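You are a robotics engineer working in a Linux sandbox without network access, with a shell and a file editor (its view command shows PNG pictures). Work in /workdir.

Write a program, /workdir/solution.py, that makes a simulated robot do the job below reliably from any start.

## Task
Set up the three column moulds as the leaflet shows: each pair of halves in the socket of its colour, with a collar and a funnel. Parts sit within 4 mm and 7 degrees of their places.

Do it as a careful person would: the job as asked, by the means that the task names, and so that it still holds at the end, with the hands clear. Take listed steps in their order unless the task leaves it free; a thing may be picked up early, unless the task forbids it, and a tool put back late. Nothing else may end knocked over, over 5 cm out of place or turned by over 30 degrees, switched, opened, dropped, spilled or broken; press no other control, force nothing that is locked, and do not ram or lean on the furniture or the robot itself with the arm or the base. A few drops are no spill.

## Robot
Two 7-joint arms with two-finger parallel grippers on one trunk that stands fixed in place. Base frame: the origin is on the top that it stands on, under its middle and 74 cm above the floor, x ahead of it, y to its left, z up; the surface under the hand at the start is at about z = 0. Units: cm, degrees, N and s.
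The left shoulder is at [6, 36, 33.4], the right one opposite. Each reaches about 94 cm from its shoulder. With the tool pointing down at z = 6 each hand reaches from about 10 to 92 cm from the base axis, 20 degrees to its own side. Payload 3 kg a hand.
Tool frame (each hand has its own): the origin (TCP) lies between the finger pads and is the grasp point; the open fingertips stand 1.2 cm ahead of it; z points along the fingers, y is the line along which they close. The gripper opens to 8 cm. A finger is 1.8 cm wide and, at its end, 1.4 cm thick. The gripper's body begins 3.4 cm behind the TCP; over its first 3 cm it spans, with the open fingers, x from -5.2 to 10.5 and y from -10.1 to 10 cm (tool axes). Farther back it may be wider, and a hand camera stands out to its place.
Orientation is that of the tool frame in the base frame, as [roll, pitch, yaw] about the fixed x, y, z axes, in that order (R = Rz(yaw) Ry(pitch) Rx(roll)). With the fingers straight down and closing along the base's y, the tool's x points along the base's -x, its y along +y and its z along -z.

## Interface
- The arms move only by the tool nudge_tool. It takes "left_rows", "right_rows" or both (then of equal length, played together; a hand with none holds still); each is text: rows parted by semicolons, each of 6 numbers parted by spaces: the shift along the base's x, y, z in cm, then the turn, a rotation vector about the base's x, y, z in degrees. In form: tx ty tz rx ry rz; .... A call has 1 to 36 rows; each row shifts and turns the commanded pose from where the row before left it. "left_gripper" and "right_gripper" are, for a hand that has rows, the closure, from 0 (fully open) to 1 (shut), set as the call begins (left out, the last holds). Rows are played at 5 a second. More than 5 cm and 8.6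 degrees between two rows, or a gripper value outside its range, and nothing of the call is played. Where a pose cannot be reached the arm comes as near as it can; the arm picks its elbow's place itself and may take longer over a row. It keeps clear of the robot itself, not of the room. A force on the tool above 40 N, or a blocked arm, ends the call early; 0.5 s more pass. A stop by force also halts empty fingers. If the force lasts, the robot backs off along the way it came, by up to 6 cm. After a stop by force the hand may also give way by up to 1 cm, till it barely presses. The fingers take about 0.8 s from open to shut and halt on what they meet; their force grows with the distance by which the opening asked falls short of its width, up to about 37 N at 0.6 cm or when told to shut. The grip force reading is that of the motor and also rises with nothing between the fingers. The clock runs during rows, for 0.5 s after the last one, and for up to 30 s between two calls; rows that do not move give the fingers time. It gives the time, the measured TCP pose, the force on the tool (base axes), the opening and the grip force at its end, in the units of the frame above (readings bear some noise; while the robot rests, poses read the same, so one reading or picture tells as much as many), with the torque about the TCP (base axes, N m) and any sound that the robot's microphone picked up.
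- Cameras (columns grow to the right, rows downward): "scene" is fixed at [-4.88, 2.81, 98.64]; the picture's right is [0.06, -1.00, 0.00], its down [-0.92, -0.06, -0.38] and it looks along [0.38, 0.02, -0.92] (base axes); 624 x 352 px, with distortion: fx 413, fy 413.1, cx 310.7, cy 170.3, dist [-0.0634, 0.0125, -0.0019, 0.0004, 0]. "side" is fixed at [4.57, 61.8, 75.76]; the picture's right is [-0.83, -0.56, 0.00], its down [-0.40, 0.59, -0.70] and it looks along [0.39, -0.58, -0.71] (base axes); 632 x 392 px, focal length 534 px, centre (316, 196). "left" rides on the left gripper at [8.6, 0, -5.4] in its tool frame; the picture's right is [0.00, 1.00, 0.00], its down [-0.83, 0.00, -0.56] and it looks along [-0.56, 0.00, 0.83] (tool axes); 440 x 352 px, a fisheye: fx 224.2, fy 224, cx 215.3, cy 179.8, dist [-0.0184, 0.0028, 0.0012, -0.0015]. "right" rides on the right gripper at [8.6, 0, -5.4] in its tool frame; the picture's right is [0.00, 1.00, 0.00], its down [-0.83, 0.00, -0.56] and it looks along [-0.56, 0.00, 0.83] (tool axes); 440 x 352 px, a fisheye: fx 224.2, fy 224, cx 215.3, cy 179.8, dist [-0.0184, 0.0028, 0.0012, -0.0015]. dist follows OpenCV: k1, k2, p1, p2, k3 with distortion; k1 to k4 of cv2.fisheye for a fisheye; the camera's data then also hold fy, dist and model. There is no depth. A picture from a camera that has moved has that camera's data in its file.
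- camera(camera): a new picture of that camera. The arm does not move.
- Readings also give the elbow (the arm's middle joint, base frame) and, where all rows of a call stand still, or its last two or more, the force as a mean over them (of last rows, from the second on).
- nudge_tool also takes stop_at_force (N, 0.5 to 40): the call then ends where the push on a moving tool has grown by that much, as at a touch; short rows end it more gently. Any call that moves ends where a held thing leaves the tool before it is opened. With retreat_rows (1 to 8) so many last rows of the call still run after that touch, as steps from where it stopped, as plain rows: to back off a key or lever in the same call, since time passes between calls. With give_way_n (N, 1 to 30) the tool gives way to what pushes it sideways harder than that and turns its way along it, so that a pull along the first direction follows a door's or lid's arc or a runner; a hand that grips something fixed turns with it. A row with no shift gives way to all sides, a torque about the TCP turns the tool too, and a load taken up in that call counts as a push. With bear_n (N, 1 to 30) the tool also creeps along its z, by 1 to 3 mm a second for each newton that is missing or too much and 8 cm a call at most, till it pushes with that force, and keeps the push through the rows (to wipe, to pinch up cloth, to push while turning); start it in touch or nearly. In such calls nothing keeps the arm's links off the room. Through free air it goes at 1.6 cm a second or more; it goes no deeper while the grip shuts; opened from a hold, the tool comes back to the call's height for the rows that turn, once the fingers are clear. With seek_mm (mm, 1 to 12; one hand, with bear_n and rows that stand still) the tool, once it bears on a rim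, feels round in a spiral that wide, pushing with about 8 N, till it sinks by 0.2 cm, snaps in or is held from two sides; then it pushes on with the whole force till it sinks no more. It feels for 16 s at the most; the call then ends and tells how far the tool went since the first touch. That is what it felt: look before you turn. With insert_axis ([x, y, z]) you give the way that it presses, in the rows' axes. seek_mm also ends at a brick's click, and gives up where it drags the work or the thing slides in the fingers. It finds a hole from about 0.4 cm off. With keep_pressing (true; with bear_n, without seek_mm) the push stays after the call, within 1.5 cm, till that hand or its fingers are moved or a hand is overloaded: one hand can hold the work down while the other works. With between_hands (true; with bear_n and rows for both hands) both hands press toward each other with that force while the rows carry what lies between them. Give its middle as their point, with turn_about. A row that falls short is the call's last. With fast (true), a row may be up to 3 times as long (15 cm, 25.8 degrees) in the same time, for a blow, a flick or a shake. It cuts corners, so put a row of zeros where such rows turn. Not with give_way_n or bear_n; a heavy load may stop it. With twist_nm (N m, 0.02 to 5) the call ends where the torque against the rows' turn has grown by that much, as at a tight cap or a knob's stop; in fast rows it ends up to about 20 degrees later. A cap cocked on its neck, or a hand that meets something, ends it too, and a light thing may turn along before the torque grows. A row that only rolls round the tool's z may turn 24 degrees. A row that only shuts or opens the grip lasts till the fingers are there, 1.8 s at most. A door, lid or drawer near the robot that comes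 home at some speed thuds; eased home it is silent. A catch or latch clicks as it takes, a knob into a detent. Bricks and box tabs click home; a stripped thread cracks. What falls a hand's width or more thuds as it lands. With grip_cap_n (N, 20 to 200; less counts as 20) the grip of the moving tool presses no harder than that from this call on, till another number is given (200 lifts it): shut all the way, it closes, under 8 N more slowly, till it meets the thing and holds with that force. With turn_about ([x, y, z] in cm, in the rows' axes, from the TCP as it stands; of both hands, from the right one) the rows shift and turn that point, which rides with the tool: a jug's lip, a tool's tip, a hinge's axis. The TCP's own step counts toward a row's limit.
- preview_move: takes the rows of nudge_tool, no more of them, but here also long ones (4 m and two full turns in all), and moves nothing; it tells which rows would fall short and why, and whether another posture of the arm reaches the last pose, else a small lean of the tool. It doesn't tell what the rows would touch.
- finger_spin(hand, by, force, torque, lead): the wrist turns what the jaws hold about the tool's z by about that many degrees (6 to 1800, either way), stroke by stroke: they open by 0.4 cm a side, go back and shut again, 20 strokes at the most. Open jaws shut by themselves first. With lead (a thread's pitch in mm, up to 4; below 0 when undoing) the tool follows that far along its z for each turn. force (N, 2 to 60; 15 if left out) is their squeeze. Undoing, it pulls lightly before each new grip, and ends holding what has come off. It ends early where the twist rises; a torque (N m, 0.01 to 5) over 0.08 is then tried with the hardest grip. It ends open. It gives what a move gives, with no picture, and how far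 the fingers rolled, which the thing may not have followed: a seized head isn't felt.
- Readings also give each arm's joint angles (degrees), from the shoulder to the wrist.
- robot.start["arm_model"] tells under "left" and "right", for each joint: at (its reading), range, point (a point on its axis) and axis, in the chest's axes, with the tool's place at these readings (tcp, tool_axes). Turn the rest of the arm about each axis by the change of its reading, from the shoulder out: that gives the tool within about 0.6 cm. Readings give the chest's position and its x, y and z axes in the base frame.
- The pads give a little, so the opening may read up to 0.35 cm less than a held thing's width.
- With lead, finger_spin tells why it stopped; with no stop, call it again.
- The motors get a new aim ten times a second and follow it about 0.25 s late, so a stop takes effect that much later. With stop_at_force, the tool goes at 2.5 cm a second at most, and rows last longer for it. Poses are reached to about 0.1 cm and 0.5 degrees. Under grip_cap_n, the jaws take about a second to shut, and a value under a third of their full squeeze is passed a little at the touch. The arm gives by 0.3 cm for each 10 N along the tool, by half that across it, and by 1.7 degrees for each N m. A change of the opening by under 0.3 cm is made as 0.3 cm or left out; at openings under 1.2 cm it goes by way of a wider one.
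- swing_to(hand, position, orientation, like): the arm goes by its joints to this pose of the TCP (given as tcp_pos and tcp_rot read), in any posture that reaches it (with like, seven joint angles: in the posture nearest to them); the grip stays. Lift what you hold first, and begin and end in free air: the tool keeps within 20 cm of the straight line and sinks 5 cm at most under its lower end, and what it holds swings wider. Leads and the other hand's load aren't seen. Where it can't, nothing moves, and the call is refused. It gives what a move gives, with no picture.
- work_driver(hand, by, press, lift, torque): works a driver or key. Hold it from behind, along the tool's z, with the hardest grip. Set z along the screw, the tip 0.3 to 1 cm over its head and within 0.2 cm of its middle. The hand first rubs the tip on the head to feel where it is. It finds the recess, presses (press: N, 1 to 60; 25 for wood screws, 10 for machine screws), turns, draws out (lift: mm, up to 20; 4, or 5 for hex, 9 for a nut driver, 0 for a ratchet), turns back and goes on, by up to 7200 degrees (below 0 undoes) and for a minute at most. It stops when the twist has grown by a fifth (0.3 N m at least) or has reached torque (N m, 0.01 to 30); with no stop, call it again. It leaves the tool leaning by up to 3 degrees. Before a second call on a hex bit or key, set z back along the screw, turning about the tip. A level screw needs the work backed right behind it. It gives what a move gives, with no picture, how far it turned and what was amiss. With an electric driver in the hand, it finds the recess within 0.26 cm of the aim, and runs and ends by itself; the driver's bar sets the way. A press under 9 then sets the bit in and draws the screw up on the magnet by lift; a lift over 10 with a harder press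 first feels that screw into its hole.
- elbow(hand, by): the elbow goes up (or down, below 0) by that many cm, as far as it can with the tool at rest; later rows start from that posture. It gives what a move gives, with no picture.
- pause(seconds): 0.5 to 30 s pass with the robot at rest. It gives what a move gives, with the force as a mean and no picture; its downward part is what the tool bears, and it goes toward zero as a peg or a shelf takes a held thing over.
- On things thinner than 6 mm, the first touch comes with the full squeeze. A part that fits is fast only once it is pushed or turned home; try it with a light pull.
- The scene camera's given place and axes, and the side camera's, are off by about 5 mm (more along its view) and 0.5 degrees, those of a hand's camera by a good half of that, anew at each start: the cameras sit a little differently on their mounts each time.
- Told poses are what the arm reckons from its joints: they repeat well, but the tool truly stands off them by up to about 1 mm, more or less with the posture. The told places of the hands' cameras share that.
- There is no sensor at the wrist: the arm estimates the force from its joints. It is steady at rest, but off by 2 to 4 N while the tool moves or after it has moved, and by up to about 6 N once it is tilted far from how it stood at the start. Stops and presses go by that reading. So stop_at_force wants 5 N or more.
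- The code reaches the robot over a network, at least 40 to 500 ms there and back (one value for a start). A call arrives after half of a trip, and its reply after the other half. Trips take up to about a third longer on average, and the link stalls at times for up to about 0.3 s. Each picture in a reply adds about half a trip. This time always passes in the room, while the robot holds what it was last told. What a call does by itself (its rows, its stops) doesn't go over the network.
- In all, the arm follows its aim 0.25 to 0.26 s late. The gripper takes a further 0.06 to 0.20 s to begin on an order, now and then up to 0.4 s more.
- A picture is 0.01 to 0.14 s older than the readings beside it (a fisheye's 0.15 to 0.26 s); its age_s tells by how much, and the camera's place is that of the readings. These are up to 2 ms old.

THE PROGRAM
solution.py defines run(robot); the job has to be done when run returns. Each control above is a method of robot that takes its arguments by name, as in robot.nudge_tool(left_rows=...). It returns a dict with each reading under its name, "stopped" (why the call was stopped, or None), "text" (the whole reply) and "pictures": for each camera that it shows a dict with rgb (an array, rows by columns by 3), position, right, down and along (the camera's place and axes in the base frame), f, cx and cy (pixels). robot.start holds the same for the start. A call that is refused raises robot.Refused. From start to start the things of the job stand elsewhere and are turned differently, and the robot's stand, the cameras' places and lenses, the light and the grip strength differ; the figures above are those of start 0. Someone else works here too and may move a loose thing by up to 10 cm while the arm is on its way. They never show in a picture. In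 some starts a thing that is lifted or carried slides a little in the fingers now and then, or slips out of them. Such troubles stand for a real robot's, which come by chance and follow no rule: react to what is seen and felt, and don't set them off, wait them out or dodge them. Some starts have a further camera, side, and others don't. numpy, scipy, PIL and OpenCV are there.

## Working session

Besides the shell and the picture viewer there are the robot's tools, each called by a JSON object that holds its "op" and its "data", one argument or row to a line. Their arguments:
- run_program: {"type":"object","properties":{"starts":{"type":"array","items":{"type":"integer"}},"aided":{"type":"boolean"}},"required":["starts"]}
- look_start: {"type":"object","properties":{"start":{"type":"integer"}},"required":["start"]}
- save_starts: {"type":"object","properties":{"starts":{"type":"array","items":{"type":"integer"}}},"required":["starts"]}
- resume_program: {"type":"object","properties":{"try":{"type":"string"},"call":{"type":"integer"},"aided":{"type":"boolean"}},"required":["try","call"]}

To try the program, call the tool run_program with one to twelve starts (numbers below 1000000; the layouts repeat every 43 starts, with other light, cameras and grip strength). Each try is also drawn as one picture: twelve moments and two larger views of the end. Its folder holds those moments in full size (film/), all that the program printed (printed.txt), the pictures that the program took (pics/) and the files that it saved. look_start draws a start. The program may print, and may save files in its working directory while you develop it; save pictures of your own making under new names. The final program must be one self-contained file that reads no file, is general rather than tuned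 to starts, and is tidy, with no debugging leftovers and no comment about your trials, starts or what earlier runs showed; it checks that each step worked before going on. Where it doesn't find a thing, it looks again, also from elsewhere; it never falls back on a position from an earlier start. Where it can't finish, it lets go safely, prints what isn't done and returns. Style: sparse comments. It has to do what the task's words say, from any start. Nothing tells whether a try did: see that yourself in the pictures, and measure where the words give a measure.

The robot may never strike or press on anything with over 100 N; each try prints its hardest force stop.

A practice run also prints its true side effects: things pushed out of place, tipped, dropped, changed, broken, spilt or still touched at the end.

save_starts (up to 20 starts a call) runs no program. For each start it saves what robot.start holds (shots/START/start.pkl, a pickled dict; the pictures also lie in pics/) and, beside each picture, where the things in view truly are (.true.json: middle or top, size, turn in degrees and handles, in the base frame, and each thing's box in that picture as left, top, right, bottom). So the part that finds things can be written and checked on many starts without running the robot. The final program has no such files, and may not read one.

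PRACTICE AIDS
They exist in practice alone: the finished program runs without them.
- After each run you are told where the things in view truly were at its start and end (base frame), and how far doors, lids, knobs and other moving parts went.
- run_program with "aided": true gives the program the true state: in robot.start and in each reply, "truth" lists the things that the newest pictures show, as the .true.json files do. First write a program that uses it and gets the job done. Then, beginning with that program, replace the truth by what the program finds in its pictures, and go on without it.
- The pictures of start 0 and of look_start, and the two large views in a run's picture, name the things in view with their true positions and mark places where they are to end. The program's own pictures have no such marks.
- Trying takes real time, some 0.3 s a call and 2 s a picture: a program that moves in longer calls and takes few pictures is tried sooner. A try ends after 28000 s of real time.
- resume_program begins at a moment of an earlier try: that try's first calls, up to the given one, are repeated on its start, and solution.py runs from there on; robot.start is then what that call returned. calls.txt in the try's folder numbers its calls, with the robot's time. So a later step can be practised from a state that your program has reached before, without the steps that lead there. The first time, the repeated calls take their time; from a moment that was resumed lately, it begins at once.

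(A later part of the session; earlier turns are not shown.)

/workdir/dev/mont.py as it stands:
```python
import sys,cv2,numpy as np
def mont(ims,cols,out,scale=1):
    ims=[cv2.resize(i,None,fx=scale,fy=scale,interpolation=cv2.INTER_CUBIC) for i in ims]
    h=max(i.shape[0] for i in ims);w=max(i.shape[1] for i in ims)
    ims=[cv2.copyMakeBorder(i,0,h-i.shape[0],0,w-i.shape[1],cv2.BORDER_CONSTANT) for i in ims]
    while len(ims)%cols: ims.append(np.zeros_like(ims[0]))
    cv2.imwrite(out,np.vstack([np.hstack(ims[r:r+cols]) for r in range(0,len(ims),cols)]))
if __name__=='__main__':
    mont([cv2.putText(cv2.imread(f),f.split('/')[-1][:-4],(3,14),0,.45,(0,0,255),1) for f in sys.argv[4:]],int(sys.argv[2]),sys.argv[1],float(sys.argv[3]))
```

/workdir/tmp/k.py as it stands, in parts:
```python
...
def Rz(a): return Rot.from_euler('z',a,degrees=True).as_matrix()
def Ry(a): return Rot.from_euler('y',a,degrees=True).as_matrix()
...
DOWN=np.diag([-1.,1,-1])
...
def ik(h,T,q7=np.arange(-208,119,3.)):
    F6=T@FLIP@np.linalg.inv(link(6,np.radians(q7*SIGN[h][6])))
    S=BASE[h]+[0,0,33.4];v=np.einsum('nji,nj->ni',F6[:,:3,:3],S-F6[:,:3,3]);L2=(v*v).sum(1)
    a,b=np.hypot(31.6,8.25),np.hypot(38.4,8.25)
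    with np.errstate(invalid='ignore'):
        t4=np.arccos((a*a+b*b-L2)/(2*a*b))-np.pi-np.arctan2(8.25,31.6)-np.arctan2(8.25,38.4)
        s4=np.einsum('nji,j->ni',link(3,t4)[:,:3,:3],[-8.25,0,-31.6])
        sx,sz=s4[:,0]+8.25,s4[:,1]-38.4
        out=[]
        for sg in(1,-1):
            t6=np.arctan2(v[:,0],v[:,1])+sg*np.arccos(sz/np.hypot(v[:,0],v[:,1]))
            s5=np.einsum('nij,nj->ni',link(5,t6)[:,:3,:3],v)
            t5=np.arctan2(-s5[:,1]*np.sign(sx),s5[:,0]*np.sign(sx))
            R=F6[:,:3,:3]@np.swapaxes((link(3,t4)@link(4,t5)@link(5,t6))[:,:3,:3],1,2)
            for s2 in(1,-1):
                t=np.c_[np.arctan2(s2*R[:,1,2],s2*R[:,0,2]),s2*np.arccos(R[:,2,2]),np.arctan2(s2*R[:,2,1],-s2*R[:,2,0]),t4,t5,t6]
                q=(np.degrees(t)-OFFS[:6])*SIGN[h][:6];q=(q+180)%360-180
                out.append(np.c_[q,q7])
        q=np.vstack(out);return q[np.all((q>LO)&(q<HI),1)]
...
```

View /workdir/tmp/a.png

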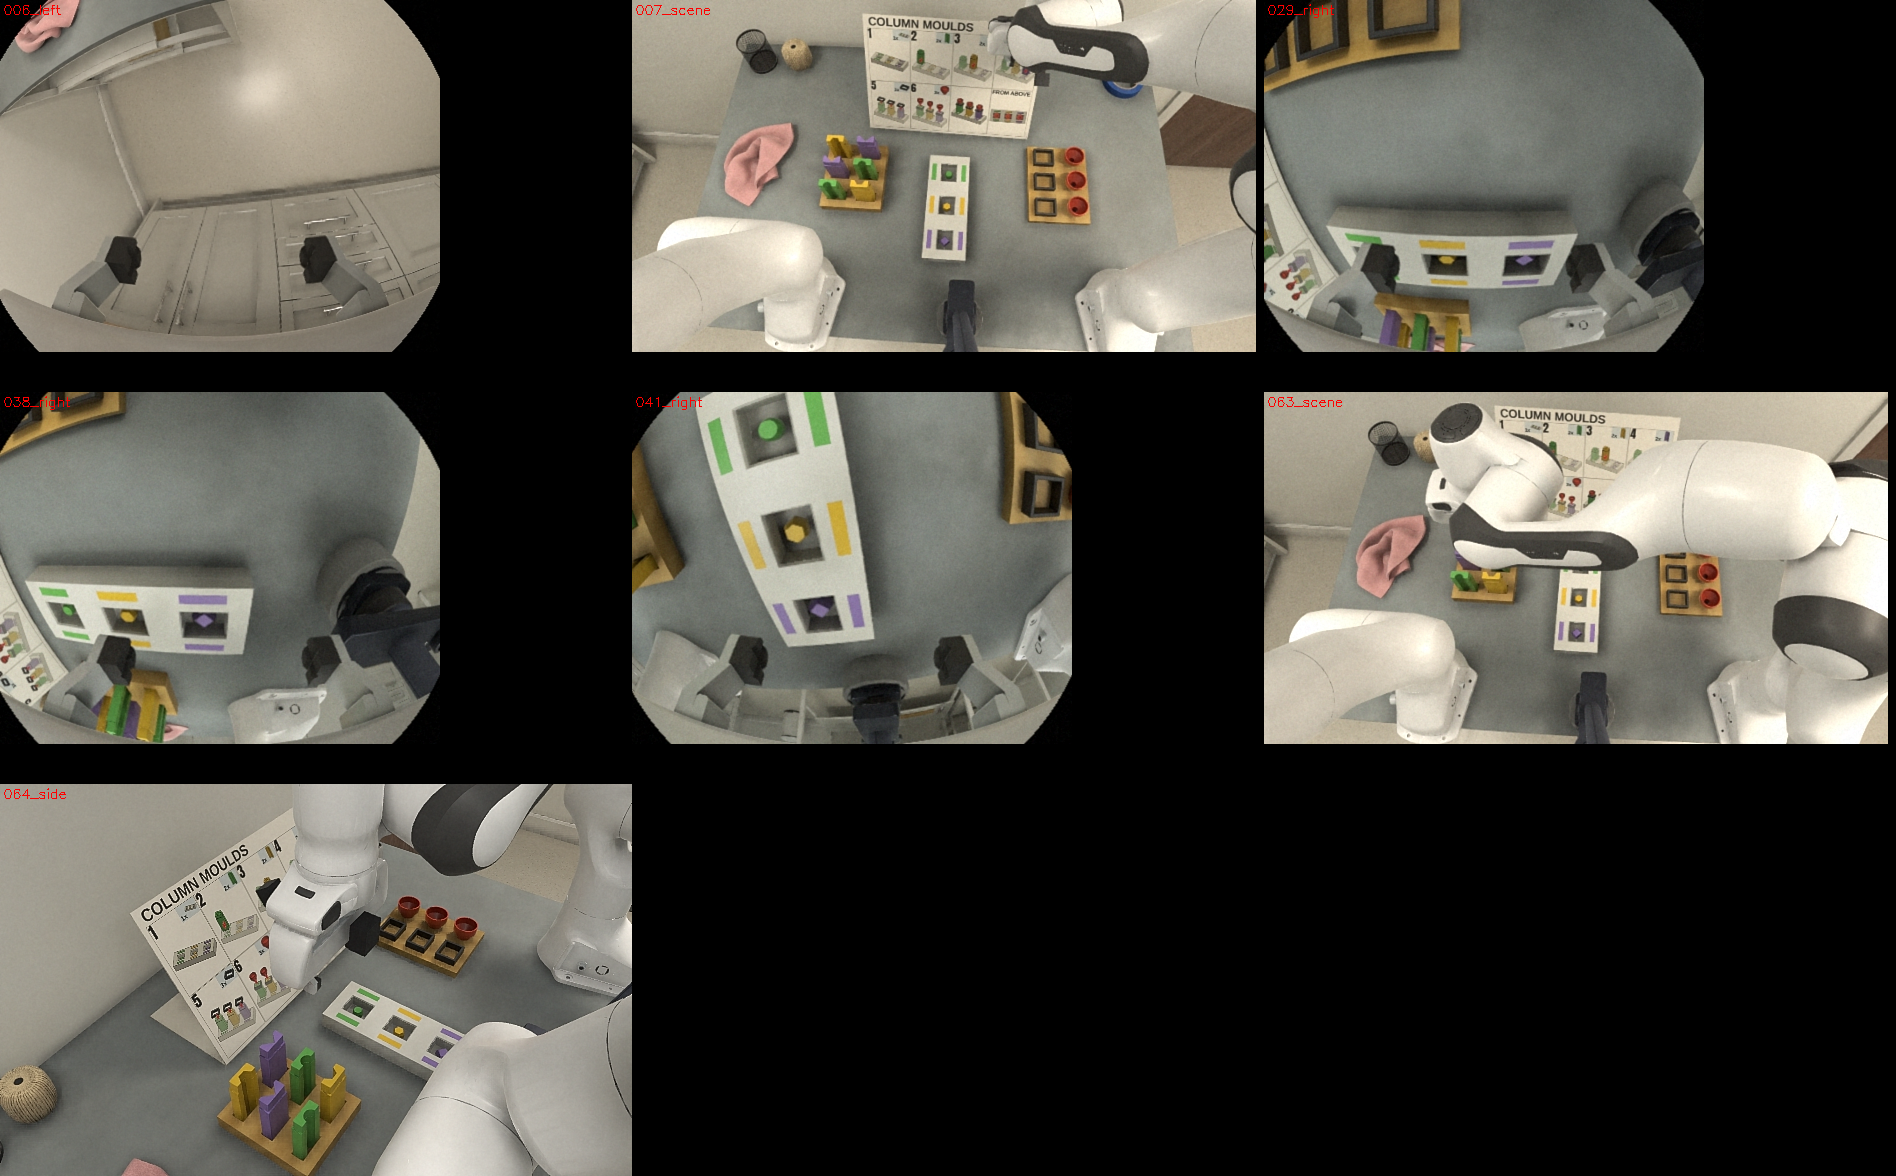

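```bash
cd /workdir; cat > dev/kin1.py <<'E'
JOINT_LO=np.array([-164,-99,-164,6,-164,-33,-209.]);JOINT_HI=np.array([164,99,164,174,164,179,119.])
JS=np.array([1,1,1,-1,1,-1,1.]);JO=np.array([0,0,0,0,0,180,0.])
DH=[(0,33.4,0),(0,0,-90),(0,31.6,90),(8.25,0,90),(-8.25,38.4,-90),(0,0,90),(8.8,20.7,90)]
def link(i,t):
    a,d,al=DH[i];ca,sa=np.cos(np.radians(al)),np.sin(np.radians(al));c,s=np.cos(t),np.sin(t)
    T=np.zeros(np.shape(t)+(4,4));T[...,0,0]=c;T[...,0,1]=-s;T[...,0,3]=a
    T[...,1,0]=s*ca;T[...,1,1]=c*ca;T[...,1,2]=-sa;T[...,1,3]=-d*sa
    T[...,2,0]=s*sa;T[...,2,1]=c*sa;T[...,2,2]=ca;T[...,2,3]=d*ca;T[...,3,3]=1
    return T
def pose(p,R=np.eye(3)):
    T=np.eye(4);T[:3,:3]=R;T[:3,3]=p;return T
ROOT={'right':pose([6,-36,0]),'left':pose([6,36,0],np.diag([1,-1,1]))}
TOOL={'right':np.diag([-1,-1,1,1.]),'left':np.diag([-1,1,1,1.])}
def frames(h,q):
    t=np.radians(np.asarray(q)*JS+JO);T=ROOT[h];out=[]
    for i in range(7): T=T@link(i,t[...,i]);out.append(T)
    out[6]=out[6]@TOOL[h]
    return out
def ik(h,T,q7=np.arange(-208,119,3.)):
    F6=np.linalg.inv(ROOT[h])@T@TOOL[h]@np.linalg.inv(link(6,np.radians(q7)))
    v=np.einsum('nji,nj->ni',F6[:,:3,:3],[0,0,33.4]-F6[:,:3,3]);L2=(v*v).sum(1)
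    a,b=np.hypot(31.6,8.25),np.hypot(38.4,8.25)
    with np.errstate(invalid='ignore'):
        t4=np.arccos((a*a+b*b-L2)/(2*a*b))-np.pi-np.arctan2(8.25,31.6)-np.arctan2(8.25,38.4)
        s4=np.einsum('nji,j->ni',link(3,t4)[:,:3,:3],[-8.25,0,-31.6])
        sx,sz=s4[:,0]+8.25,s4[:,1]-38.4
        out=[]
        for sg in(1,-1):
            t6=np.arctan2(v[:,0],v[:,1])+sg*np.arccos(sz/np.hypot(v[:,0],v[:,1]))
            s5=np.einsum('nij,nj->ni',link(5,t6)[:,:3,:3],v)
            t5=np.arctan2(-s5[:,1]*np.sign(sx),s5[:,0]*np.sign(sx))
            R=F6[:,:3,:3]@np.swapaxes((link(3,t4)@link(4,t5)@link(5,t6))[:,:3,:3],1,2)
            for s2 in(1,-1):
                t=np.c_[np.arctan2(s2*R[:,1,2],s2*R[:,0,2]),s2*np.arccos(R[:,2,2]),np.arctan2(s2*R[:,2,1],-s2*R[:,2,0]),t4,t5,t6]
                q=(np.degrees(t)-JO[:6])*JS[:6];q=(q+180)%360-180
                out.append(np.c_[q,q7])
        q=np.vstack(out);return q[np.all((q>JOINT_LO)&(q<JOINT_HI),1)]
LIMBS=[(0,(0,0,-30),(0,0,-22),7),(0,(0,0,-18),(0,-2,-8),5.7),(0,(0,-7.5,0),(0,7.5,0),5.8),(0,(0,-3,-9),(0,-6,-3),5.7),
 (1,(0,-3,6),(0,-9,3),5.7),(1,(0,-10,2),(0,-21,0),5.7),(2,(0,0,-9),(5,4,-3),5.7),(2,(8.25,-6,0),(8.25,6,0),5.8),
 (3,(-4,4,4),(-8.25,10,0),5.7),(4,(0,0,-27),(0,1,-20),5.7),(4,(0,6,-18),(0,9.5,-5),3.6),(4,(0,0,0),(0,8,0),5.2),
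 (5,(4,0,0),(8.8,-2,0),4.7),(5,(8.8,1,0),(8.8,4.5,0),4.7),(6,(0,0,-15),(0,0,-12),4.5),
 (6,(0,-7.2,-6.4),(0,7.2,-6.4),3.4),(6,(0,-7.2,-9.5),(0,7.2,-9.5),3.4),(6,(5,0,-9),(9.3,0,-6.4),2.9),(6,(0,-5,-1),(0,5,-1),2.0)]
BL,BC,BR=[],[],[]
for i,a,b,r in LIMBS:
    a,b=np.array(a,float),np.array(b,float)
    for t in np.linspace(0,1,int(np.linalg.norm(b-a)/r*1.3)+2): BL.append(i);BC.append(np.r_[a+t*(b-a),1]);BR.append(r)
BL,BC,BR=map(np.array,(BL,BC,BR))
def balls(h,q):
    F=np.stack(frames(h,q),-3);return np.einsum('...nij,nj->...ni',F[...,BL,:3,:],BC)
PA,PB=np.nonzero((BL[:,None]<=1)&(BL[None]>=4)&(BL[None]-BL[:,None]>=4)|(BL[:,None]<=2)&(BL[None]>=5)|(BL[:,None]==4)&(BC[:,2:3]<-15)&(BL[None]==6))
def selfgap(B): return (np.linalg.norm(B[...,PA,:]-B[...,PB,:],axis=-1)-BR[PA]-BR[PB]).min(-1)
def othergap(B,O): return (np.linalg.norm(B[...,:,None,:]-O,axis=-1)-BR[:,None]-BR).min((-1,-2))
E
cat dev/base.py dev/kin1.py > tmp/k.py; cat >> tmp/k.py <<'E'
np.set_printoptions(precision=1,suppress=True,linewidth=170)
print(len(BR),frames('left',[-41.7, -72.7, 82.6, 170.6, 80.1, 74.3, -122.4])[6][:3,3])
for h,q in[('left',[-41.7, -72.7, 82.6, 170.6, 80.1, 74.3, -122.4]),('right',[22.6,2.4,7.1,169.5,-2.6,8.2,32.2]),('right',[118.1, 25.1, -79.2, 167.7, 74.2, 25.6, -32.8]),('right',[111.3, 11.2, -73.5, 169.1, 54.3, 13.0, -105.7]),('right',[21.5, -13.5, 3.8, 173.8, 2.6, 19.7, 22.7])]: print('self',selfgap(balls(h,q)))
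O=balls('left',[0.0, -28.6, -90.3, 120.2, -23.6, 69.5, -0.9])
for yaw,y,z,s in[(0,24,11.3,7.6),(0,24,24,11.6),(0,31,11.3,13.4),(0,31,24,13.3),(0,36,11.3,15),(0,36,24,14.1),(0,41,11.3,16),(180,24,11.3,8),(180,24,24,6.8),(180,31,11.3,9),(180,31,24,8),(180,36,11.3,13.8),(180,36,24,9),(180,41,11.3,16)]:
    Q=ik('right',pose([10+s,y,z],Rz(yaw)@DOWN),np.arange(-208,119,1.));
    if len(Q):
        g=othergap(balls('right',Q),O);i=np.abs(Q[:,2]).argmin();print(yaw,y,z,10+s,'best %.1f planar %.1f'%(g.max(),g[i]),Q[g.argmax()])
    else: print(yaw,y,z,'none')
print()
for p in[(16.9,31.1),(16.9,23.9),(21.9,41.1),(21.9,36.1),(21.9,31.1),(26.9,41.1),(26.9,36.1),(27.5,41.1),(18.2,24.8)]:
    for h in ROOT:
        o=[]
        for yaw in(0,180):
            for tilt in(-20,-10,0,10,20,30,40):
                w=[]
                for z in(11.3,16,24):
                    Q=ik(h,pose([*p,z],Ry(tilt)@Rz(yaw)@DOWN),np.arange(-208,119,2.));Q=Q[np.minimum(Q-JOINT_LO,JOINT_HI-Q).min(1)>3]
                    if len(Q)==0: w.append(-99);continue
                    B=balls(h,Q);g=np.minimum(selfgap(B),(B[:,BL>0,2]-BR[BL>0]).min(1))
                    if h=='right': g=np.minimum(g,othergap(B,O))
                    w.append(g.max())
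                o.append('%5.1f'%min(w) if min(w)>-50 else '    -')
            o.append('|')
        print(p,h[0],*o)
E
python3 tmp/k.py
```

```text
79 [32.6 27.5 14. ]
self 5.033041011619157
self 11.480565176351751
self 6.678099761578792
self 6.171852792990598
self 10.22441244331586
0 24 11.3 17.6 best 1.9 planar 0.9 [-157.6  -54.  -116.4  109.5  -59.1   57.6  114. ]
0 24 24 21.6 best -0.4 planar -0.4 [130.8  34.5 -63.5 107.1  35.3  61.1  53. ]
0 31 11.3 23.4 best 1.2 planar -2.5 [-134.3  -47.5 -143.6   91.2  -33.4   52.6   94. ]
0 31 24 23.3 best -0.1 planar -0.1 [-69.  -39.1 134.3  88.4  29.8  65.2  59. ]
0 36 11.3 25 best 1.2 planar -2.3 [-141.9  -70.6 -117.9   71.4  -61.4   71.8  100. ]
0 36 24 24.1 best 0.6 planar 0.6 [ 91.5  42.9 -23.   71.8  16.6  68.5  68. ]
0 41 11.3 26 best 1.4 planar -1.8 [-128.9  -82.9 -109.4   43.5  -70.8   82.1   92. ]
180 24 11.3 18 best 2.3 planar 1.0 [-150.6  -44.6 -126.7  110.6  -47.3   49.9  -72. ]
180 24 24 16.8 best 1.6 planar 1.6 [ 127.9   25.1  -52.7  110.5   24.    56.1 -116. ]
180 31 11.3 19 best 1.9 planar -5.1 [-154.1  -78.9 -101.3   90.3  -78.8   78.8  -66. ]
180 31 24 18 best 2.0 planar 0.4 [-151.3  -55.2 -107.6   89.6  -53.8   75.8  -72. ]
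180 36 11.3 23.8 best 1.6 planar -3.1 [-145.4  -80.7 -103.6   71.7  -76.7   80.3  -76. ]
180 36 24 19 best 2.9 planar -1.6 [-139.9  -96.2  -66.3   71.7 -104.   110.2  -72. ]
180 41 11.3 26 best 1.4 planar -1.8 [-128.9  -82.9 -109.4   43.5  -70.8   82.1  -88. ]

(16.9, 31.1) r  -7.5  -4.5  -5.1  -5.3  -4.2  -2.5  -0.6 |  -7.5  -3.3   0.5   2.1   2.3   2.4   2.6 |
(16.9, 31.1) l     -     -     -     -     -     -     - |     -     -     -     -     -     -     - |
(16.9, 23.9) r  -5.1  -2.6  -3.0  -3.1  -2.4  -1.1   0.6 |  -5.1  -2.1   1.3   3.2   4.3   4.5   4.6 |
(16.9, 23.9) l     -     -     -     -     -     -   0.9 |     -     -     -     -     -     -   4.6 |
(21.9, 41.1) r  -6.7  -4.2  -1.9  -0.6     -     -     - |  -6.7  -4.2  -1.6   0.9     -     -     - |
(21.9, 41.1) l     -     -     -     -     -   2.6   5.2 |     -     -     -     -     -  -2.6   7.3 |
(21.9, 36.1) r  -4.9  -2.9  -1.9  -0.7   0.7   2.4   4.3 |  -4.9  -2.1   0.2   2.9   5.8   7.4   7.3 |
(21.9, 36.1) l     -     -     -     -     -  -3.3   4.3 |     -     -     -     -     -  -3.3   5.7 |
(21.9, 31.1) r  -3.0  -1.3  -1.4  -0.6   0.7   2.4   4.3 |  -3.0   1.4   3.2   5.4   7.3   7.4   7.3 |
(21.9, 31.1) l     -     -     -     -     -   0.4   5.2 |     -     -     -     -     -  -3.0   7.3 |
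(26.9, 41.1) r  -3.1  -0.4     -     -     -     -     - |  -3.1  -0.4     -     -     -     -     - |
(26.9, 41.1) l     -     -     -     -   5.1   8.2  10.0 |     -     -     -     -  -0.8   9.3   7.3 |
(26.9, 36.1) r  -1.2   1.3   3.1   4.2   5.7   7.4   9.3 |  -1.2   1.3   3.8   6.7   9.8   9.3   7.3 |
(26.9, 36.1) l     -     -     -     -   3.7   7.4   9.3 |     -     -     -     -  -2.0   9.3   7.3 |
(27.5, 41.1) r  -2.5  -0.2     -     -     -     -     - |  -2.5  -0.2     -     -     -     -     - |
(27.5, 41.1) l     -     -     -     -   5.8   8.7  10.1 |     -     -     -     -   1.1   9.3   7.3 |
(18.2, 24.8) r  -5.1  -2.6  -3.1  -2.9  -1.9  -0.4   1.3 |  -5.1  -1.4   2.3   4.5   5.0   5.2   5.3 |
(18.2, 24.8) l     -     -     -     -     -     -   1.7 |     -     -     -     -     -     -   5.3 |
```

```bash
cd /workdir; mkdir -p src; cat > src/a_head.py <<'E'
"""Sets up three column moulds: the pairs of halves in their sockets, then the collars, then the funnels.

Lengths are in cm, angles in degrees, poses are 4 x 4 matrices in the base frame.
"""
import heapq
import itertools
from collections import namedtuple

import cv2
import numpy as np
from scipy.spatial.transform import Rotation

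HANDS = ("left", "right")
COLOURS = ("green", "yellow", "purple")


class Setback(Exception):
    """A step did not work out; it is worth looking again and retrying."""


class GiveUp(Exception):
    """The job cannot be finished."""


# ---------------------------------------------------------------- geometry

def pose(shift=(0, 0, 0), turn=(0, 0, 0)):
    shift, turn = np.broadcast_arrays(np.asarray(shift, float), np.asarray(turn, float))
    T = np.zeros(shift.shape[:-1] + (4, 4))
    R = Rotation.from_rotvec(np.radians(turn).reshape(-1, 3)).as_matrix()
    T[..., :3, :3], T[..., :3, 3], T[..., 3, 3] = R.reshape(shift.shape + (3,)), shift, 1
    return T


def spin(axis, angle):
    return pose(turn=np.multiply.outer(angle, np.eye(3)["xyz".index(axis)]))


def raised(T, height):
    return pose((0, 0, height)) @ T


def apply(T, points):
    return points @ np.swapaxes(T[..., :3, :3], -1, -2) + T[..., None, :3, 3]


def unit(v):
    return v / (np.linalg.norm(v, axis=-1, keepdims=True) + 1e-12)


def difference(A, B):
    """The shift and the turn (base axes) that take A to B."""
    R = B[..., :3, :3] @ np.swapaxes(A[..., :3, :3], -1, -2)
    turn = Rotation.from_matrix(R.reshape(-1, 3, 3)).as_rotvec(degrees=True).reshape(R.shape[:-1])
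    return B[..., :3, 3] - A[..., :3, 3], turn


def apart(A, B):
    shift, turn = difference(A, B)
    return np.linalg.norm(shift, axis=-1), np.linalg.norm(turn, axis=-1)


def displaced(T, shift, turn=(0, 0, 0)):
    """T shifted, and turned about its own origin, in base axes."""
    out = pose(turn=turn) @ T
    out[..., :3, 3] = T[..., :3, 3]
    return pose(shift) @ out


def line(A, B, step=3.0):
    shift, turn = difference(A, B)
    count = int(max(np.linalg.norm(shift), np.linalg.norm(turn) / 3) / step) + 1
    t = np.arange(1, count + 1)[:, None] / count
    return list(displaced(A, t * shift, t * turn))


def lean_of(T):
    """Angle between the z axis of T and the vertical."""
    return np.degrees(np.arccos(np.clip(abs(T[..., 2, 2]), 0, 1)))


def box(x, y, z, frame=np.eye(4)):
    """A box from its ranges, as (pose, half sizes)."""
    ranges = np.array([r if isinstance(r, tuple) else (-r, r) for r in (x, y, z)], float)
    return frame @ pose(ranges.mean(1)), np.ptp(ranges, axis=1) / 2


def placed(T, boxes):
    return [(T @ frame, half) for frame, half in boxes]


def stacked(boxes):
    return np.array([b[0] for b in boxes]), np.array([b[1] for b in boxes])


def box_gap(first, second):
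    """Least separation between two sets of boxes; below zero where they overlap."""
    if not first or not second:
        return np.inf
    (A, a), (B, b) = stacked(first), stacked(second)
    local = np.abs(np.einsum("jkl,ijk->ijl", B[:, :3, :3], A[:, None, :3, 3] - B[:, :3, 3]))
    rough = (local - b).max(2) - np.linalg.norm(a, axis=1)[:, None]
    i, j = np.nonzero(rough < 4)
    if not len(i):
        return rough.min()
    Ra, Rb = np.swapaxes(A[i, :3, :3], 1, 2), np.swapaxes(B[j, :3, :3], 1, 2)
    axes = np.concatenate([Ra, Rb, unit(np.cross(Ra[:, :, None], Rb[:, None]).reshape(-1, 9, 3))], 1)
    span = np.abs(np.einsum("nak,nk->na", axes, A[i, :3, 3] - B[j, :3, 3]))
    for R, half in ((Ra, a[i]), (Rb, b[j])):
        span -= (np.abs(axes @ np.swapaxes(R, 1, 2)) * half[:, None]).sum(2)
    span[np.linalg.norm(axes, axis=2) < 0.9] = -np.inf
    return span.max(1).min()


def point_gap(points, boxes):
    """Distance from each point to the nearest of the boxes."""
    out = np.full(points.shape[:-1], np.inf)
    for frame, half in boxes:
        d = np.abs((points - frame[:3, 3]) @ frame[:3, :3]) - half
        out = np.minimum(out, np.linalg.norm(np.maximum(d, 0), axis=-1))
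    return out


def height_range(boxes):
    frames, half = stacked(boxes)
    reach = (np.abs(frames[:, 2, :3]) * half).sum(1)
    return (frames[:, 2, 3] - reach).min(), (frames[:, 2, 3] + reach).max()

E
cat > src/b_arm.py <<'E'

# ---------------------------------------------------------------- the arms

DOWN = spin("y", 180)
JOINT_LOW = np.array([-164, -99, -164, 6, -164, -33, -209.0])
JOINT_HIGH = np.array([164, 99, 164, 174, 164, 179, 119.0])
JOINT_SIGN = np.array([1, 1, 1, -1, 1, -1, 1.0])
JOINT_ZERO = np.array([0, 0, 0, 0, 0, 180, 0.0])
JOINT_WEIGHT = np.array([1, 1, 0.8, 0.8, 0.5, 0.5, 0.3])
LINKS = ((0, 33.4, 0), (0, 0, -90), (0, 31.6, 90), (8.25, 0, 90), (-8.25, 38.4, -90), (0, 0, 90), (8.8, 20.7, 90))
# The left arm is the mirror image of the right one.
ROOT = {"right": pose((6, -36, 0)), "left": pose((6, 36, 0)) @ np.diag([1, -1, 1, 1.0])}
FLANGE = {"right": np.diag([-1, -1, 1, 1.0]), "left": np.diag([-1, 1, 1, 1.0])}
PARK = np.array([25, -25, -112, 128, -24, 62, 0.0])
MAST = [box((-10, 5.2), 5.2, (0, 8)), box((-10, 7.3), 3.2, (8, 13)), box((-12, 2), 3.2, (13, 110))]

# Capsules round the links: (link, one end, other end, radius).
CAPSULES = (
    (0, (0, 0, -30), (0, 0, -22), 7), (0, (0, 0, -18), (0, -2, -8), 5.7), (0, (0, -7.5, 0), (0, 7.5, 0), 5.8),
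    (0, (0, -3, -9), (0, -6, -3), 5.7), (1, (0, -3, 6), (0, -9, 3), 5.7), (1, (0, -10, 2), (0, -21, 0), 5.7),
    (2, (0, 0, -9), (5, 4, -3), 5.7), (2, (8.25, -6, 0), (8.25, 6, 0), 5.8), (3, (-4, 4, 4), (-8.25, 10, 0), 5.7),
    (4, (0, 0, -27), (0, 1, -20), 5.7), (4, (0, 6, -18), (0, 9.5, -5), 3.6), (4, (0, 0, 0), (0, 8, 0), 5.2),
    (5, (4, 0, 0), (8.8, -2, 0), 4.7), (5, (8.8, 1, 0), (8.8, 4.5, 0), 4.7), (6, (0, 0, -15), (0, 0, -12), 4.5),
    (6, (0, -7.2, -6.4), (0, 7.2, -6.4), 3.4), (6, (0, -7.2, -9.5), (0, 7.2, -9.5), 3.4),
    (6, (5, 0, -9), (9.3, 0, -6.4), 2.9), (6, (0, -3.5, -0.6), (0, 3.5, -0.6), 1.9))
BALL_LINK, BALL_AT, BALL_RADIUS = map(np.array, zip(*[
    (index, np.r_[p, 1], radius) for index, a, b, radius in CAPSULES
    for p in np.linspace(a, b, int(1.3 * np.linalg.norm(np.subtract(a, b)) / radius) + 2)]))
FOREARM = (BALL_LINK == 4) & (BALL_AT[:, 2] < -15)
MAY_MEET = (np.outer(BALL_LINK == 0, BALL_LINK >= 4) | np.outer(BALL_LINK <= 2, BALL_LINK >= 5)
            | np.outer(FOREARM, BALL_LINK == 6))
LIMB = (BALL_LINK > 0) & (BALL_LINK < 6)
HAND_BODY = [box(3.2, 10.2, (-13, -3.4)), box((3, 8), 1.5, (-12, -6.6)),
             box(2.2, 2.3, (-2.6, 0), pose((8.6, 0, -5.4), (0, -34, 0)))]


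def finger_boxes(opening):
    sides = spin("z", np.array([0, 180]))
    return [box(width, (opening / 2, opening / 2 + thick), z, side) for side in sides
            for width, thick, z in ((0.9, 1.4, (-0.6, 1.2)), (1.05, 2.1, (-2, -0.6)), (1.05, 2.7, (-3.4, -2)))]


def link(index, angle):
    a, d, twist = LINKS[index]
    ct, st, c, s = np.cos(np.radians(twist)), np.sin(np.radians(twist)), np.cos(angle), np.sin(angle)
    T = np.zeros(np.shape(angle) + (4, 4))
    T[..., 0, 0], T[..., 0, 1], T[..., 0, 3] = c, -s, a
    T[..., 1, 0], T[..., 1, 1], T[..., 1, 2], T[..., 1, 3] = s * ct, c * ct, -st, -d * st
    T[..., 2, 0], T[..., 2, 1], T[..., 2, 2], T[..., 2, 3] = s * st, c * st, ct, d * ct
    T[..., 3, 3] = 1
    return T


def link_frames(hand, q):
    """The frames of the seven links; the last is the tool's."""
    angles = np.radians(q * JOINT_SIGN + JOINT_ZERO)
    frames = list(itertools.accumulate((link(i, angles[..., i]) for i in range(7)), np.matmul, initial=ROOT[hand]))
    return np.stack(frames[1:7] + [frames[7] @ FLANGE[hand]], -3)


def tool_at(hand, q):
    return link_frames(hand, q)[..., 6, :, :]


def balls(hand, q):
    return np.einsum("...nij,nj->...ni", link_frames(hand, q)[..., BALL_LINK, :3, :], BALL_AT)


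def ball_gaps(A, B):
    square = (A * A).sum(-1)[..., None] + (B * B).sum(-1)[..., None, :] - 2 * A @ np.swapaxes(B, -1, -2)
    return np.sqrt(np.abs(square)) - BALL_RADIUS[:, None] - BALL_RADIUS


def joint_margin(q):
    stretched = q[..., 3] - 32
    return np.minimum(np.minimum(q - JOINT_LOW, JOINT_HIGH - q).min(-1), stretched)


def postures(hand, T):
    """Postures that put the tool at T, solved in closed form for a range of angles of the last joint."""
    q7 = np.arange(JOINT_LOW[6] + 2, JOINT_HIGH[6], 2.0)
    wrist = np.linalg.inv(ROOT[hand]) @ T @ FLANGE[hand] @ np.linalg.inv(link(6, np.radians(q7)))
    shoulder = np.einsum("nji,nj->ni", wrist[:, :3, :3], (0, 0, LINKS[0][1]) - wrist[:, :3, 3])
    offset, upper, fore = LINKS[3][0], LINKS[2][1], LINKS[4][1]
    a, b = np.hypot(upper, offset), np.hypot(fore, offset)
    found = []
    with np.errstate(invalid="ignore"):
        t4 = (np.arccos((a * a + b * b - (shoulder ** 2).sum(1)) / (2 * a * b))
              - np.pi - np.arctan2(offset, upper) - np.arctan2(offset, fore))
        across, along = (np.einsum("nji,j->ni", link(3, t4)[:, :3, :3], (-offset, 0, -upper))[:, :2] + (offset, -fore)).T
        for branch in (1, -1):
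            t6 = np.arctan2(*shoulder.T[:2]) + branch * np.arccos(along / np.hypot(*shoulder.T[:2]))
            s = np.einsum("nij,nj->ni", link(5, t6)[:, :3, :3], shoulder) * np.sign(across)[:, None]
            t5 = np.arctan2(-s[:, 1], s[:, 0])
            R = wrist[:, :3, :3] @ np.swapaxes((link(3, t4) @ link(4, t5) @ link(5, t6))[:, :3, :3], 1, 2)
            for k in (1, -1):
                t = np.c_[np.arctan2(k * R[:, 1, 2], k * R[:, 0, 2]), k * np.arccos(R[:, 2, 2]),
                          np.arctan2(k * R[:, 2, 1], -k * R[:, 2, 0]), t4, t5, t6]
                found.append(np.c_[((np.degrees(t) - JOINT_ZERO[:6]) * JOINT_SIGN[:6] + 180) % 360 - 180, q7])
        q = np.vstack(found)
        return q[joint_margin(q) > 0]


def follow(hand, q, T):
    """Brings the postures q to the nearby pose T with the least joint motion."""
    mirror = np.linalg.det(ROOT[hand])
    for _ in range(3):
        frames = link_frames(hand, q)
        axes = frames[:, :, :3, 2] * JOINT_SIGN[:, None] * mirror
        arms = frames[:, 6:, :3, 3] - frames[:, :, :3, 3]
        Jt = np.concatenate([np.cross(axes, arms), 30 * axes], 2)
        shift, turn = difference(frames[:, 6], T)
        error = np.c_[shift, 30 * np.radians(turn)][..., None]
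        q = q + np.degrees(Jt @ np.linalg.solve(np.swapaxes(Jt, 1, 2) @ Jt + 0.3 * np.eye(6), error))[..., 0]
    return q, apart(tool_at(hand, q), T)[0] < 0.1


def travel(q0, q1):
    return np.linalg.norm((q1 - q0) * JOINT_WEIGHT, axis=-1)


class Space:
    """What one arm has to keep clear of: itself, the other arm, the tall things, and all that lies below floor."""

    def __init__(self, hand, other_joints, tall, floor):
        self.hand, self.tall, self.floor = hand, tall, floor
        self.other = balls(HANDS[hand == "left"], other_joints)

    def robot_gap(self, B):
        own = ball_gaps(B, B)[:, MAY_MEET].min(1)
        mast = (point_gap(B, MAST) - BALL_RADIUS).min(1) + 1
        return np.min([own, mast, ball_gaps(B, self.other).min((1, 2))], 0)

    def room_gap(self, points, radii):
        return (np.minimum(point_gap(points, self.tall), points[..., 2] - self.floor) - radii).min(1)

    def strain(self, q):
        """How awkward the postures are while the hand works low; infinite where they are ruled out."""
        B = balls(self.hand, q)
        margin, robot, room = joint_margin(q), self.robot_gap(B), self.room_gap(B[:, LIMB], BALL_RADIUS[LIMB])
        cost = (np.maximum(12 - margin, 0) ** 2 / 15 + np.maximum(6 - robot, 0) ** 2 / 2
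                + np.maximum(6 - room, 0) ** 2 / 3 + (abs(q[:, 2]) + abs(q[:, 4])) / 90)
        return np.where((margin > 1.5) & (robot > 1.2) & (room > 1), cost, np.inf)

    def entry(self, path, near):
        """(cost, posture at path[0]) for running along the path, coming from the posture near."""
        q = postures(self.hand, path[-1])
        if not len(q):
            return np.inf, None
        cost = self.strain(q)
        order = np.argsort(cost + travel(near, q) / 100)
        order = order[np.isfinite(cost[order])]
        order = np.r_[order[:10], order[10::max(len(order) // 20, 1)]]
        q, cost = q[order], cost[order]
        for T in [T for a, b in itertools.pairwise(path[::-1]) for T in line(a, b)]:
            if len(q):
                q, reached = follow(self.hand, q, T)
                cost = np.maximum(cost, np.where(reached, self.strain(q), np.inf))
                q, cost = q[np.isfinite(cost)], cost[np.isfinite(cost)]
        if not len(q):
            return np.inf, None
        cost = cost + travel(near, q) / 100
        return cost.min(), q[cost.argmin()]

    def gaps(self, q, load):
        B, T = balls(self.hand, q), tool_at(self.hand, q)
        robot, room = self.robot_gap(B), self.room_gap(B[:, BALL_LINK > 0], BALL_RADIUS[BALL_LINK > 0])
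        if len(load):
            points = apply(T, load)
            room = np.minimum(room, self.room_gap(points, 0))
            for body, radii in ((B[:, BALL_LINK < 5], BALL_RADIUS[BALL_LINK < 5]), (self.other[None], BALL_RADIUS)):
                spacing = np.linalg.norm(points[:, :, None] - body[:, None], axis=-1) - radii
                robot = np.minimum(robot, spacing.min((1, 2)))
            robot = np.minimum(robot, point_gap(points, MAST).min(1))
        return np.c_[robot, room, joint_margin(q), (T[:, 2, 2] < -0.3) * 9.0]

    def route(self, start, goal, load, rng):
        """Postures to pass, in straight joint moves, from start to goal; load: carried points in tool axes."""
        wanted = np.array([4, 2.5, 2, 1.0])
        ends = np.array([start, goal])
        end_gaps = np.minimum(self.gaps(ends, load) - 0.3, wanted)

        def allowed(q):
            eased = end_gaps[:, None] + (travel(ends[:, None], q)[..., None] - 4).clip(0) / 8
            return (self.gaps(q, load) >= np.minimum(eased.min(0), wanted)).all(1)

        def free(a, b):
            q = np.linspace(a, b, int(travel(a, b) / 2) + 2)
            return allowed(q[::5]).all() and allowed(q).all()

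        if free(start, goal):
            return [goal]
        lifted = []
        for q, away in itertools.product(ends, ((0, 0, 3), (2, 0, 2), (-1, 0, 3))):
            T = tool_at(self.hand, q)
            for step in range(1, 7):
                q = follow(self.hand, q[None], displaced(T, np.multiply(away, step)))[0][0]
                lifted.append(q)
        between = start + rng.random((600, 1)) * (goal - start)
        vias = np.vstack([lifted, between + rng.normal(size=(600, 7)) * rng.uniform(5, 45, (600, 1))])
        vias = vias[allowed(vias)]
        from_start, to_goal = [], []
        for via in vias[np.argsort(travel(start, vias) + travel(goal, vias))][:150]:
            out, back = free(start, via), free(via, goal)
            if out and back:
                return [via, goal]
            for a, b in [(via, b) for b in to_goal[-6:] if out] + [(a, via) for a in from_start[-6:] if back]:
                if free(a, b):
                    return [a, b, goal]
            from_start += [via] * bool(out)
            to_goal += [via] * bool(back)
        return None

E
cat > tmp/t1.py <<'E'
import time
np.set_printoptions(precision=1,suppress=True,linewidth=170)
print(tool_at('left',np.array([-41.7, -72.7, 82.6, 170.6, 80.1, 74.3, -122.4])).round(2))
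print(tool_at('left',PARK).round(2)); B=balls('left',PARK);print(B.min(0),B.max(0))
for h in HANDS:
    S=Space(h,PARK,[],13)
    t=time.time();T=pose((28,0,11))@DOWN;print(S.entry([raised(T,14),T],PARK),time.time()-t)
for p in[(16.9,31.1),(16.9,23.9),(21.9,41.1),(21.9,36.1),(21.9,31.1),(26.9,41.1),(26.9,36.1),(27.5,41.1),(18.2,24.8)]:
    for h in HANDS:
        S=Space(h,PARK,[],13);o=[]
        for yaw in(0,180):
            for tilt in(-10,0,10,15,20,25,30,35):
                T=pose((*p,11.35))@spin('y',tilt)@spin('z',yaw)@DOWN
                o.append('%5.1f'%S.entry([raised(T,14),T],PARK)[0])
            o.append('|')
        print(p,h[0],*o)
E
cat src/a_head.py src/b_arm.py tmp/t1.py > tmp/k.py; time python3 tmp/k.py
```

```text
[[ 0.   1.   0.  32.6]
 [ 1.  -0.  -0.  27.5]
 [-0.   0.  -1.  14. ]
 [ 0.   0.   0.   1. ]]
[[-0.3 -0.9  0.   7.3]
 [-0.9  0.3 -0.3 83.5]
 [ 0.3 -0.1 -1.  17.4]
 [ 0.   0.   0.   1. ]]
[-10.9  29.2   3.4] [14.  90.7 63.1]
(np.float64(1.0497543031623504), array([ 56.1, -15. ,   2.5, 148.3,   0.9,  46.7,  57.9])) 0.04331040382385254
(np.float64(1.0497543031623504), array([ 56.1, -15. ,   2.5, 148.3,   0.9,  46.7,  57.9])) 0.03254222869873047
(16.9, 31.1) l   inf   inf   inf   inf   inf   inf   inf   inf |   inf   inf   inf   inf   inf   inf   inf   inf |
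(16.9, 31.1) r   inf   inf   inf   inf   inf   inf   inf   inf |   inf   inf   inf  12.7  10.3   8.4   8.2   8.1 |
(16.9, 23.9) l   inf   inf   inf   inf   inf   inf   inf   inf |   inf   inf   inf   inf   inf   inf   inf  19.0 |
(16.9, 23.9) r   inf   inf   inf   inf   inf  12.8   9.7   6.9 |   inf   6.4   3.8   3.0   2.4   2.1   2.0   2.0 |
(21.9, 41.1) l   inf   inf   inf   inf   inf   inf   inf   inf |   inf   inf   inf   inf   inf   inf   inf  11.2 |
(21.9, 41.1) r   inf   inf   inf   inf   inf   inf   inf   inf |   inf   inf   inf   inf   inf   inf   inf   inf |
(21.9, 36.1) l   inf   inf   inf   inf   inf   inf   inf   inf |   inf   inf   inf   inf   inf   inf   inf  18.7 |
(21.9, 36.1) r   inf   inf   inf   inf   inf   inf  12.6   9.1 |   inf   8.0   4.0   3.1   2.6   2.0   1.8   1.9 |
(21.9, 31.1) l   inf   inf   inf   inf   inf   inf   inf  16.1 |   inf   inf   inf   inf   inf   inf   inf   9.4 |
(21.9, 31.1) r   inf   inf   inf   inf   9.8   7.2   5.0   3.3 |   9.3   4.1   2.6   2.2   1.8   1.7   1.7   1.8 |
(26.9, 41.1) l   inf   inf   inf   inf   inf   7.3   4.2   2.0 |   inf   inf   inf   inf   inf   7.2   3.9   2.2 |
(26.9, 41.1) r   inf   inf   inf   inf   inf   inf   inf   inf |   inf   inf   inf   inf   inf   inf   inf   inf |
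(26.9, 36.1) l   inf   inf   inf   inf   inf   8.7   5.0   2.3 |   inf   inf   inf   inf   inf   8.6   4.6   2.5 |
(26.9, 36.1) r   inf   9.7   5.9   4.3   2.9   2.1   1.8   3.0 |   5.2   3.0   2.1   1.7   1.7   1.8   1.8   3.0 |
(27.5, 41.1) l   inf   inf   inf   inf  12.4   5.9   3.4   1.6 |   inf   inf   inf   inf  12.6   5.9   3.1   1.7 |
(27.5, 41.1) r   inf   inf   inf   inf   inf   inf   inf   inf |   inf   inf   inf   inf   inf   inf   inf   inf |
(18.2, 24.8) l   inf   inf   inf   inf   inf   inf   inf   inf |   inf   inf   inf   inf   inf   inf   inf  11.7 |
(18.2, 24.8) r   inf   inf   inf   inf  12.9   9.7   6.9   4.6 |  10.9   4.3   2.7   2.2   1.9   1.8   1.7   1.7 |
real	0m4.532s
user	0m4.138s
sys	0m0.453s
```

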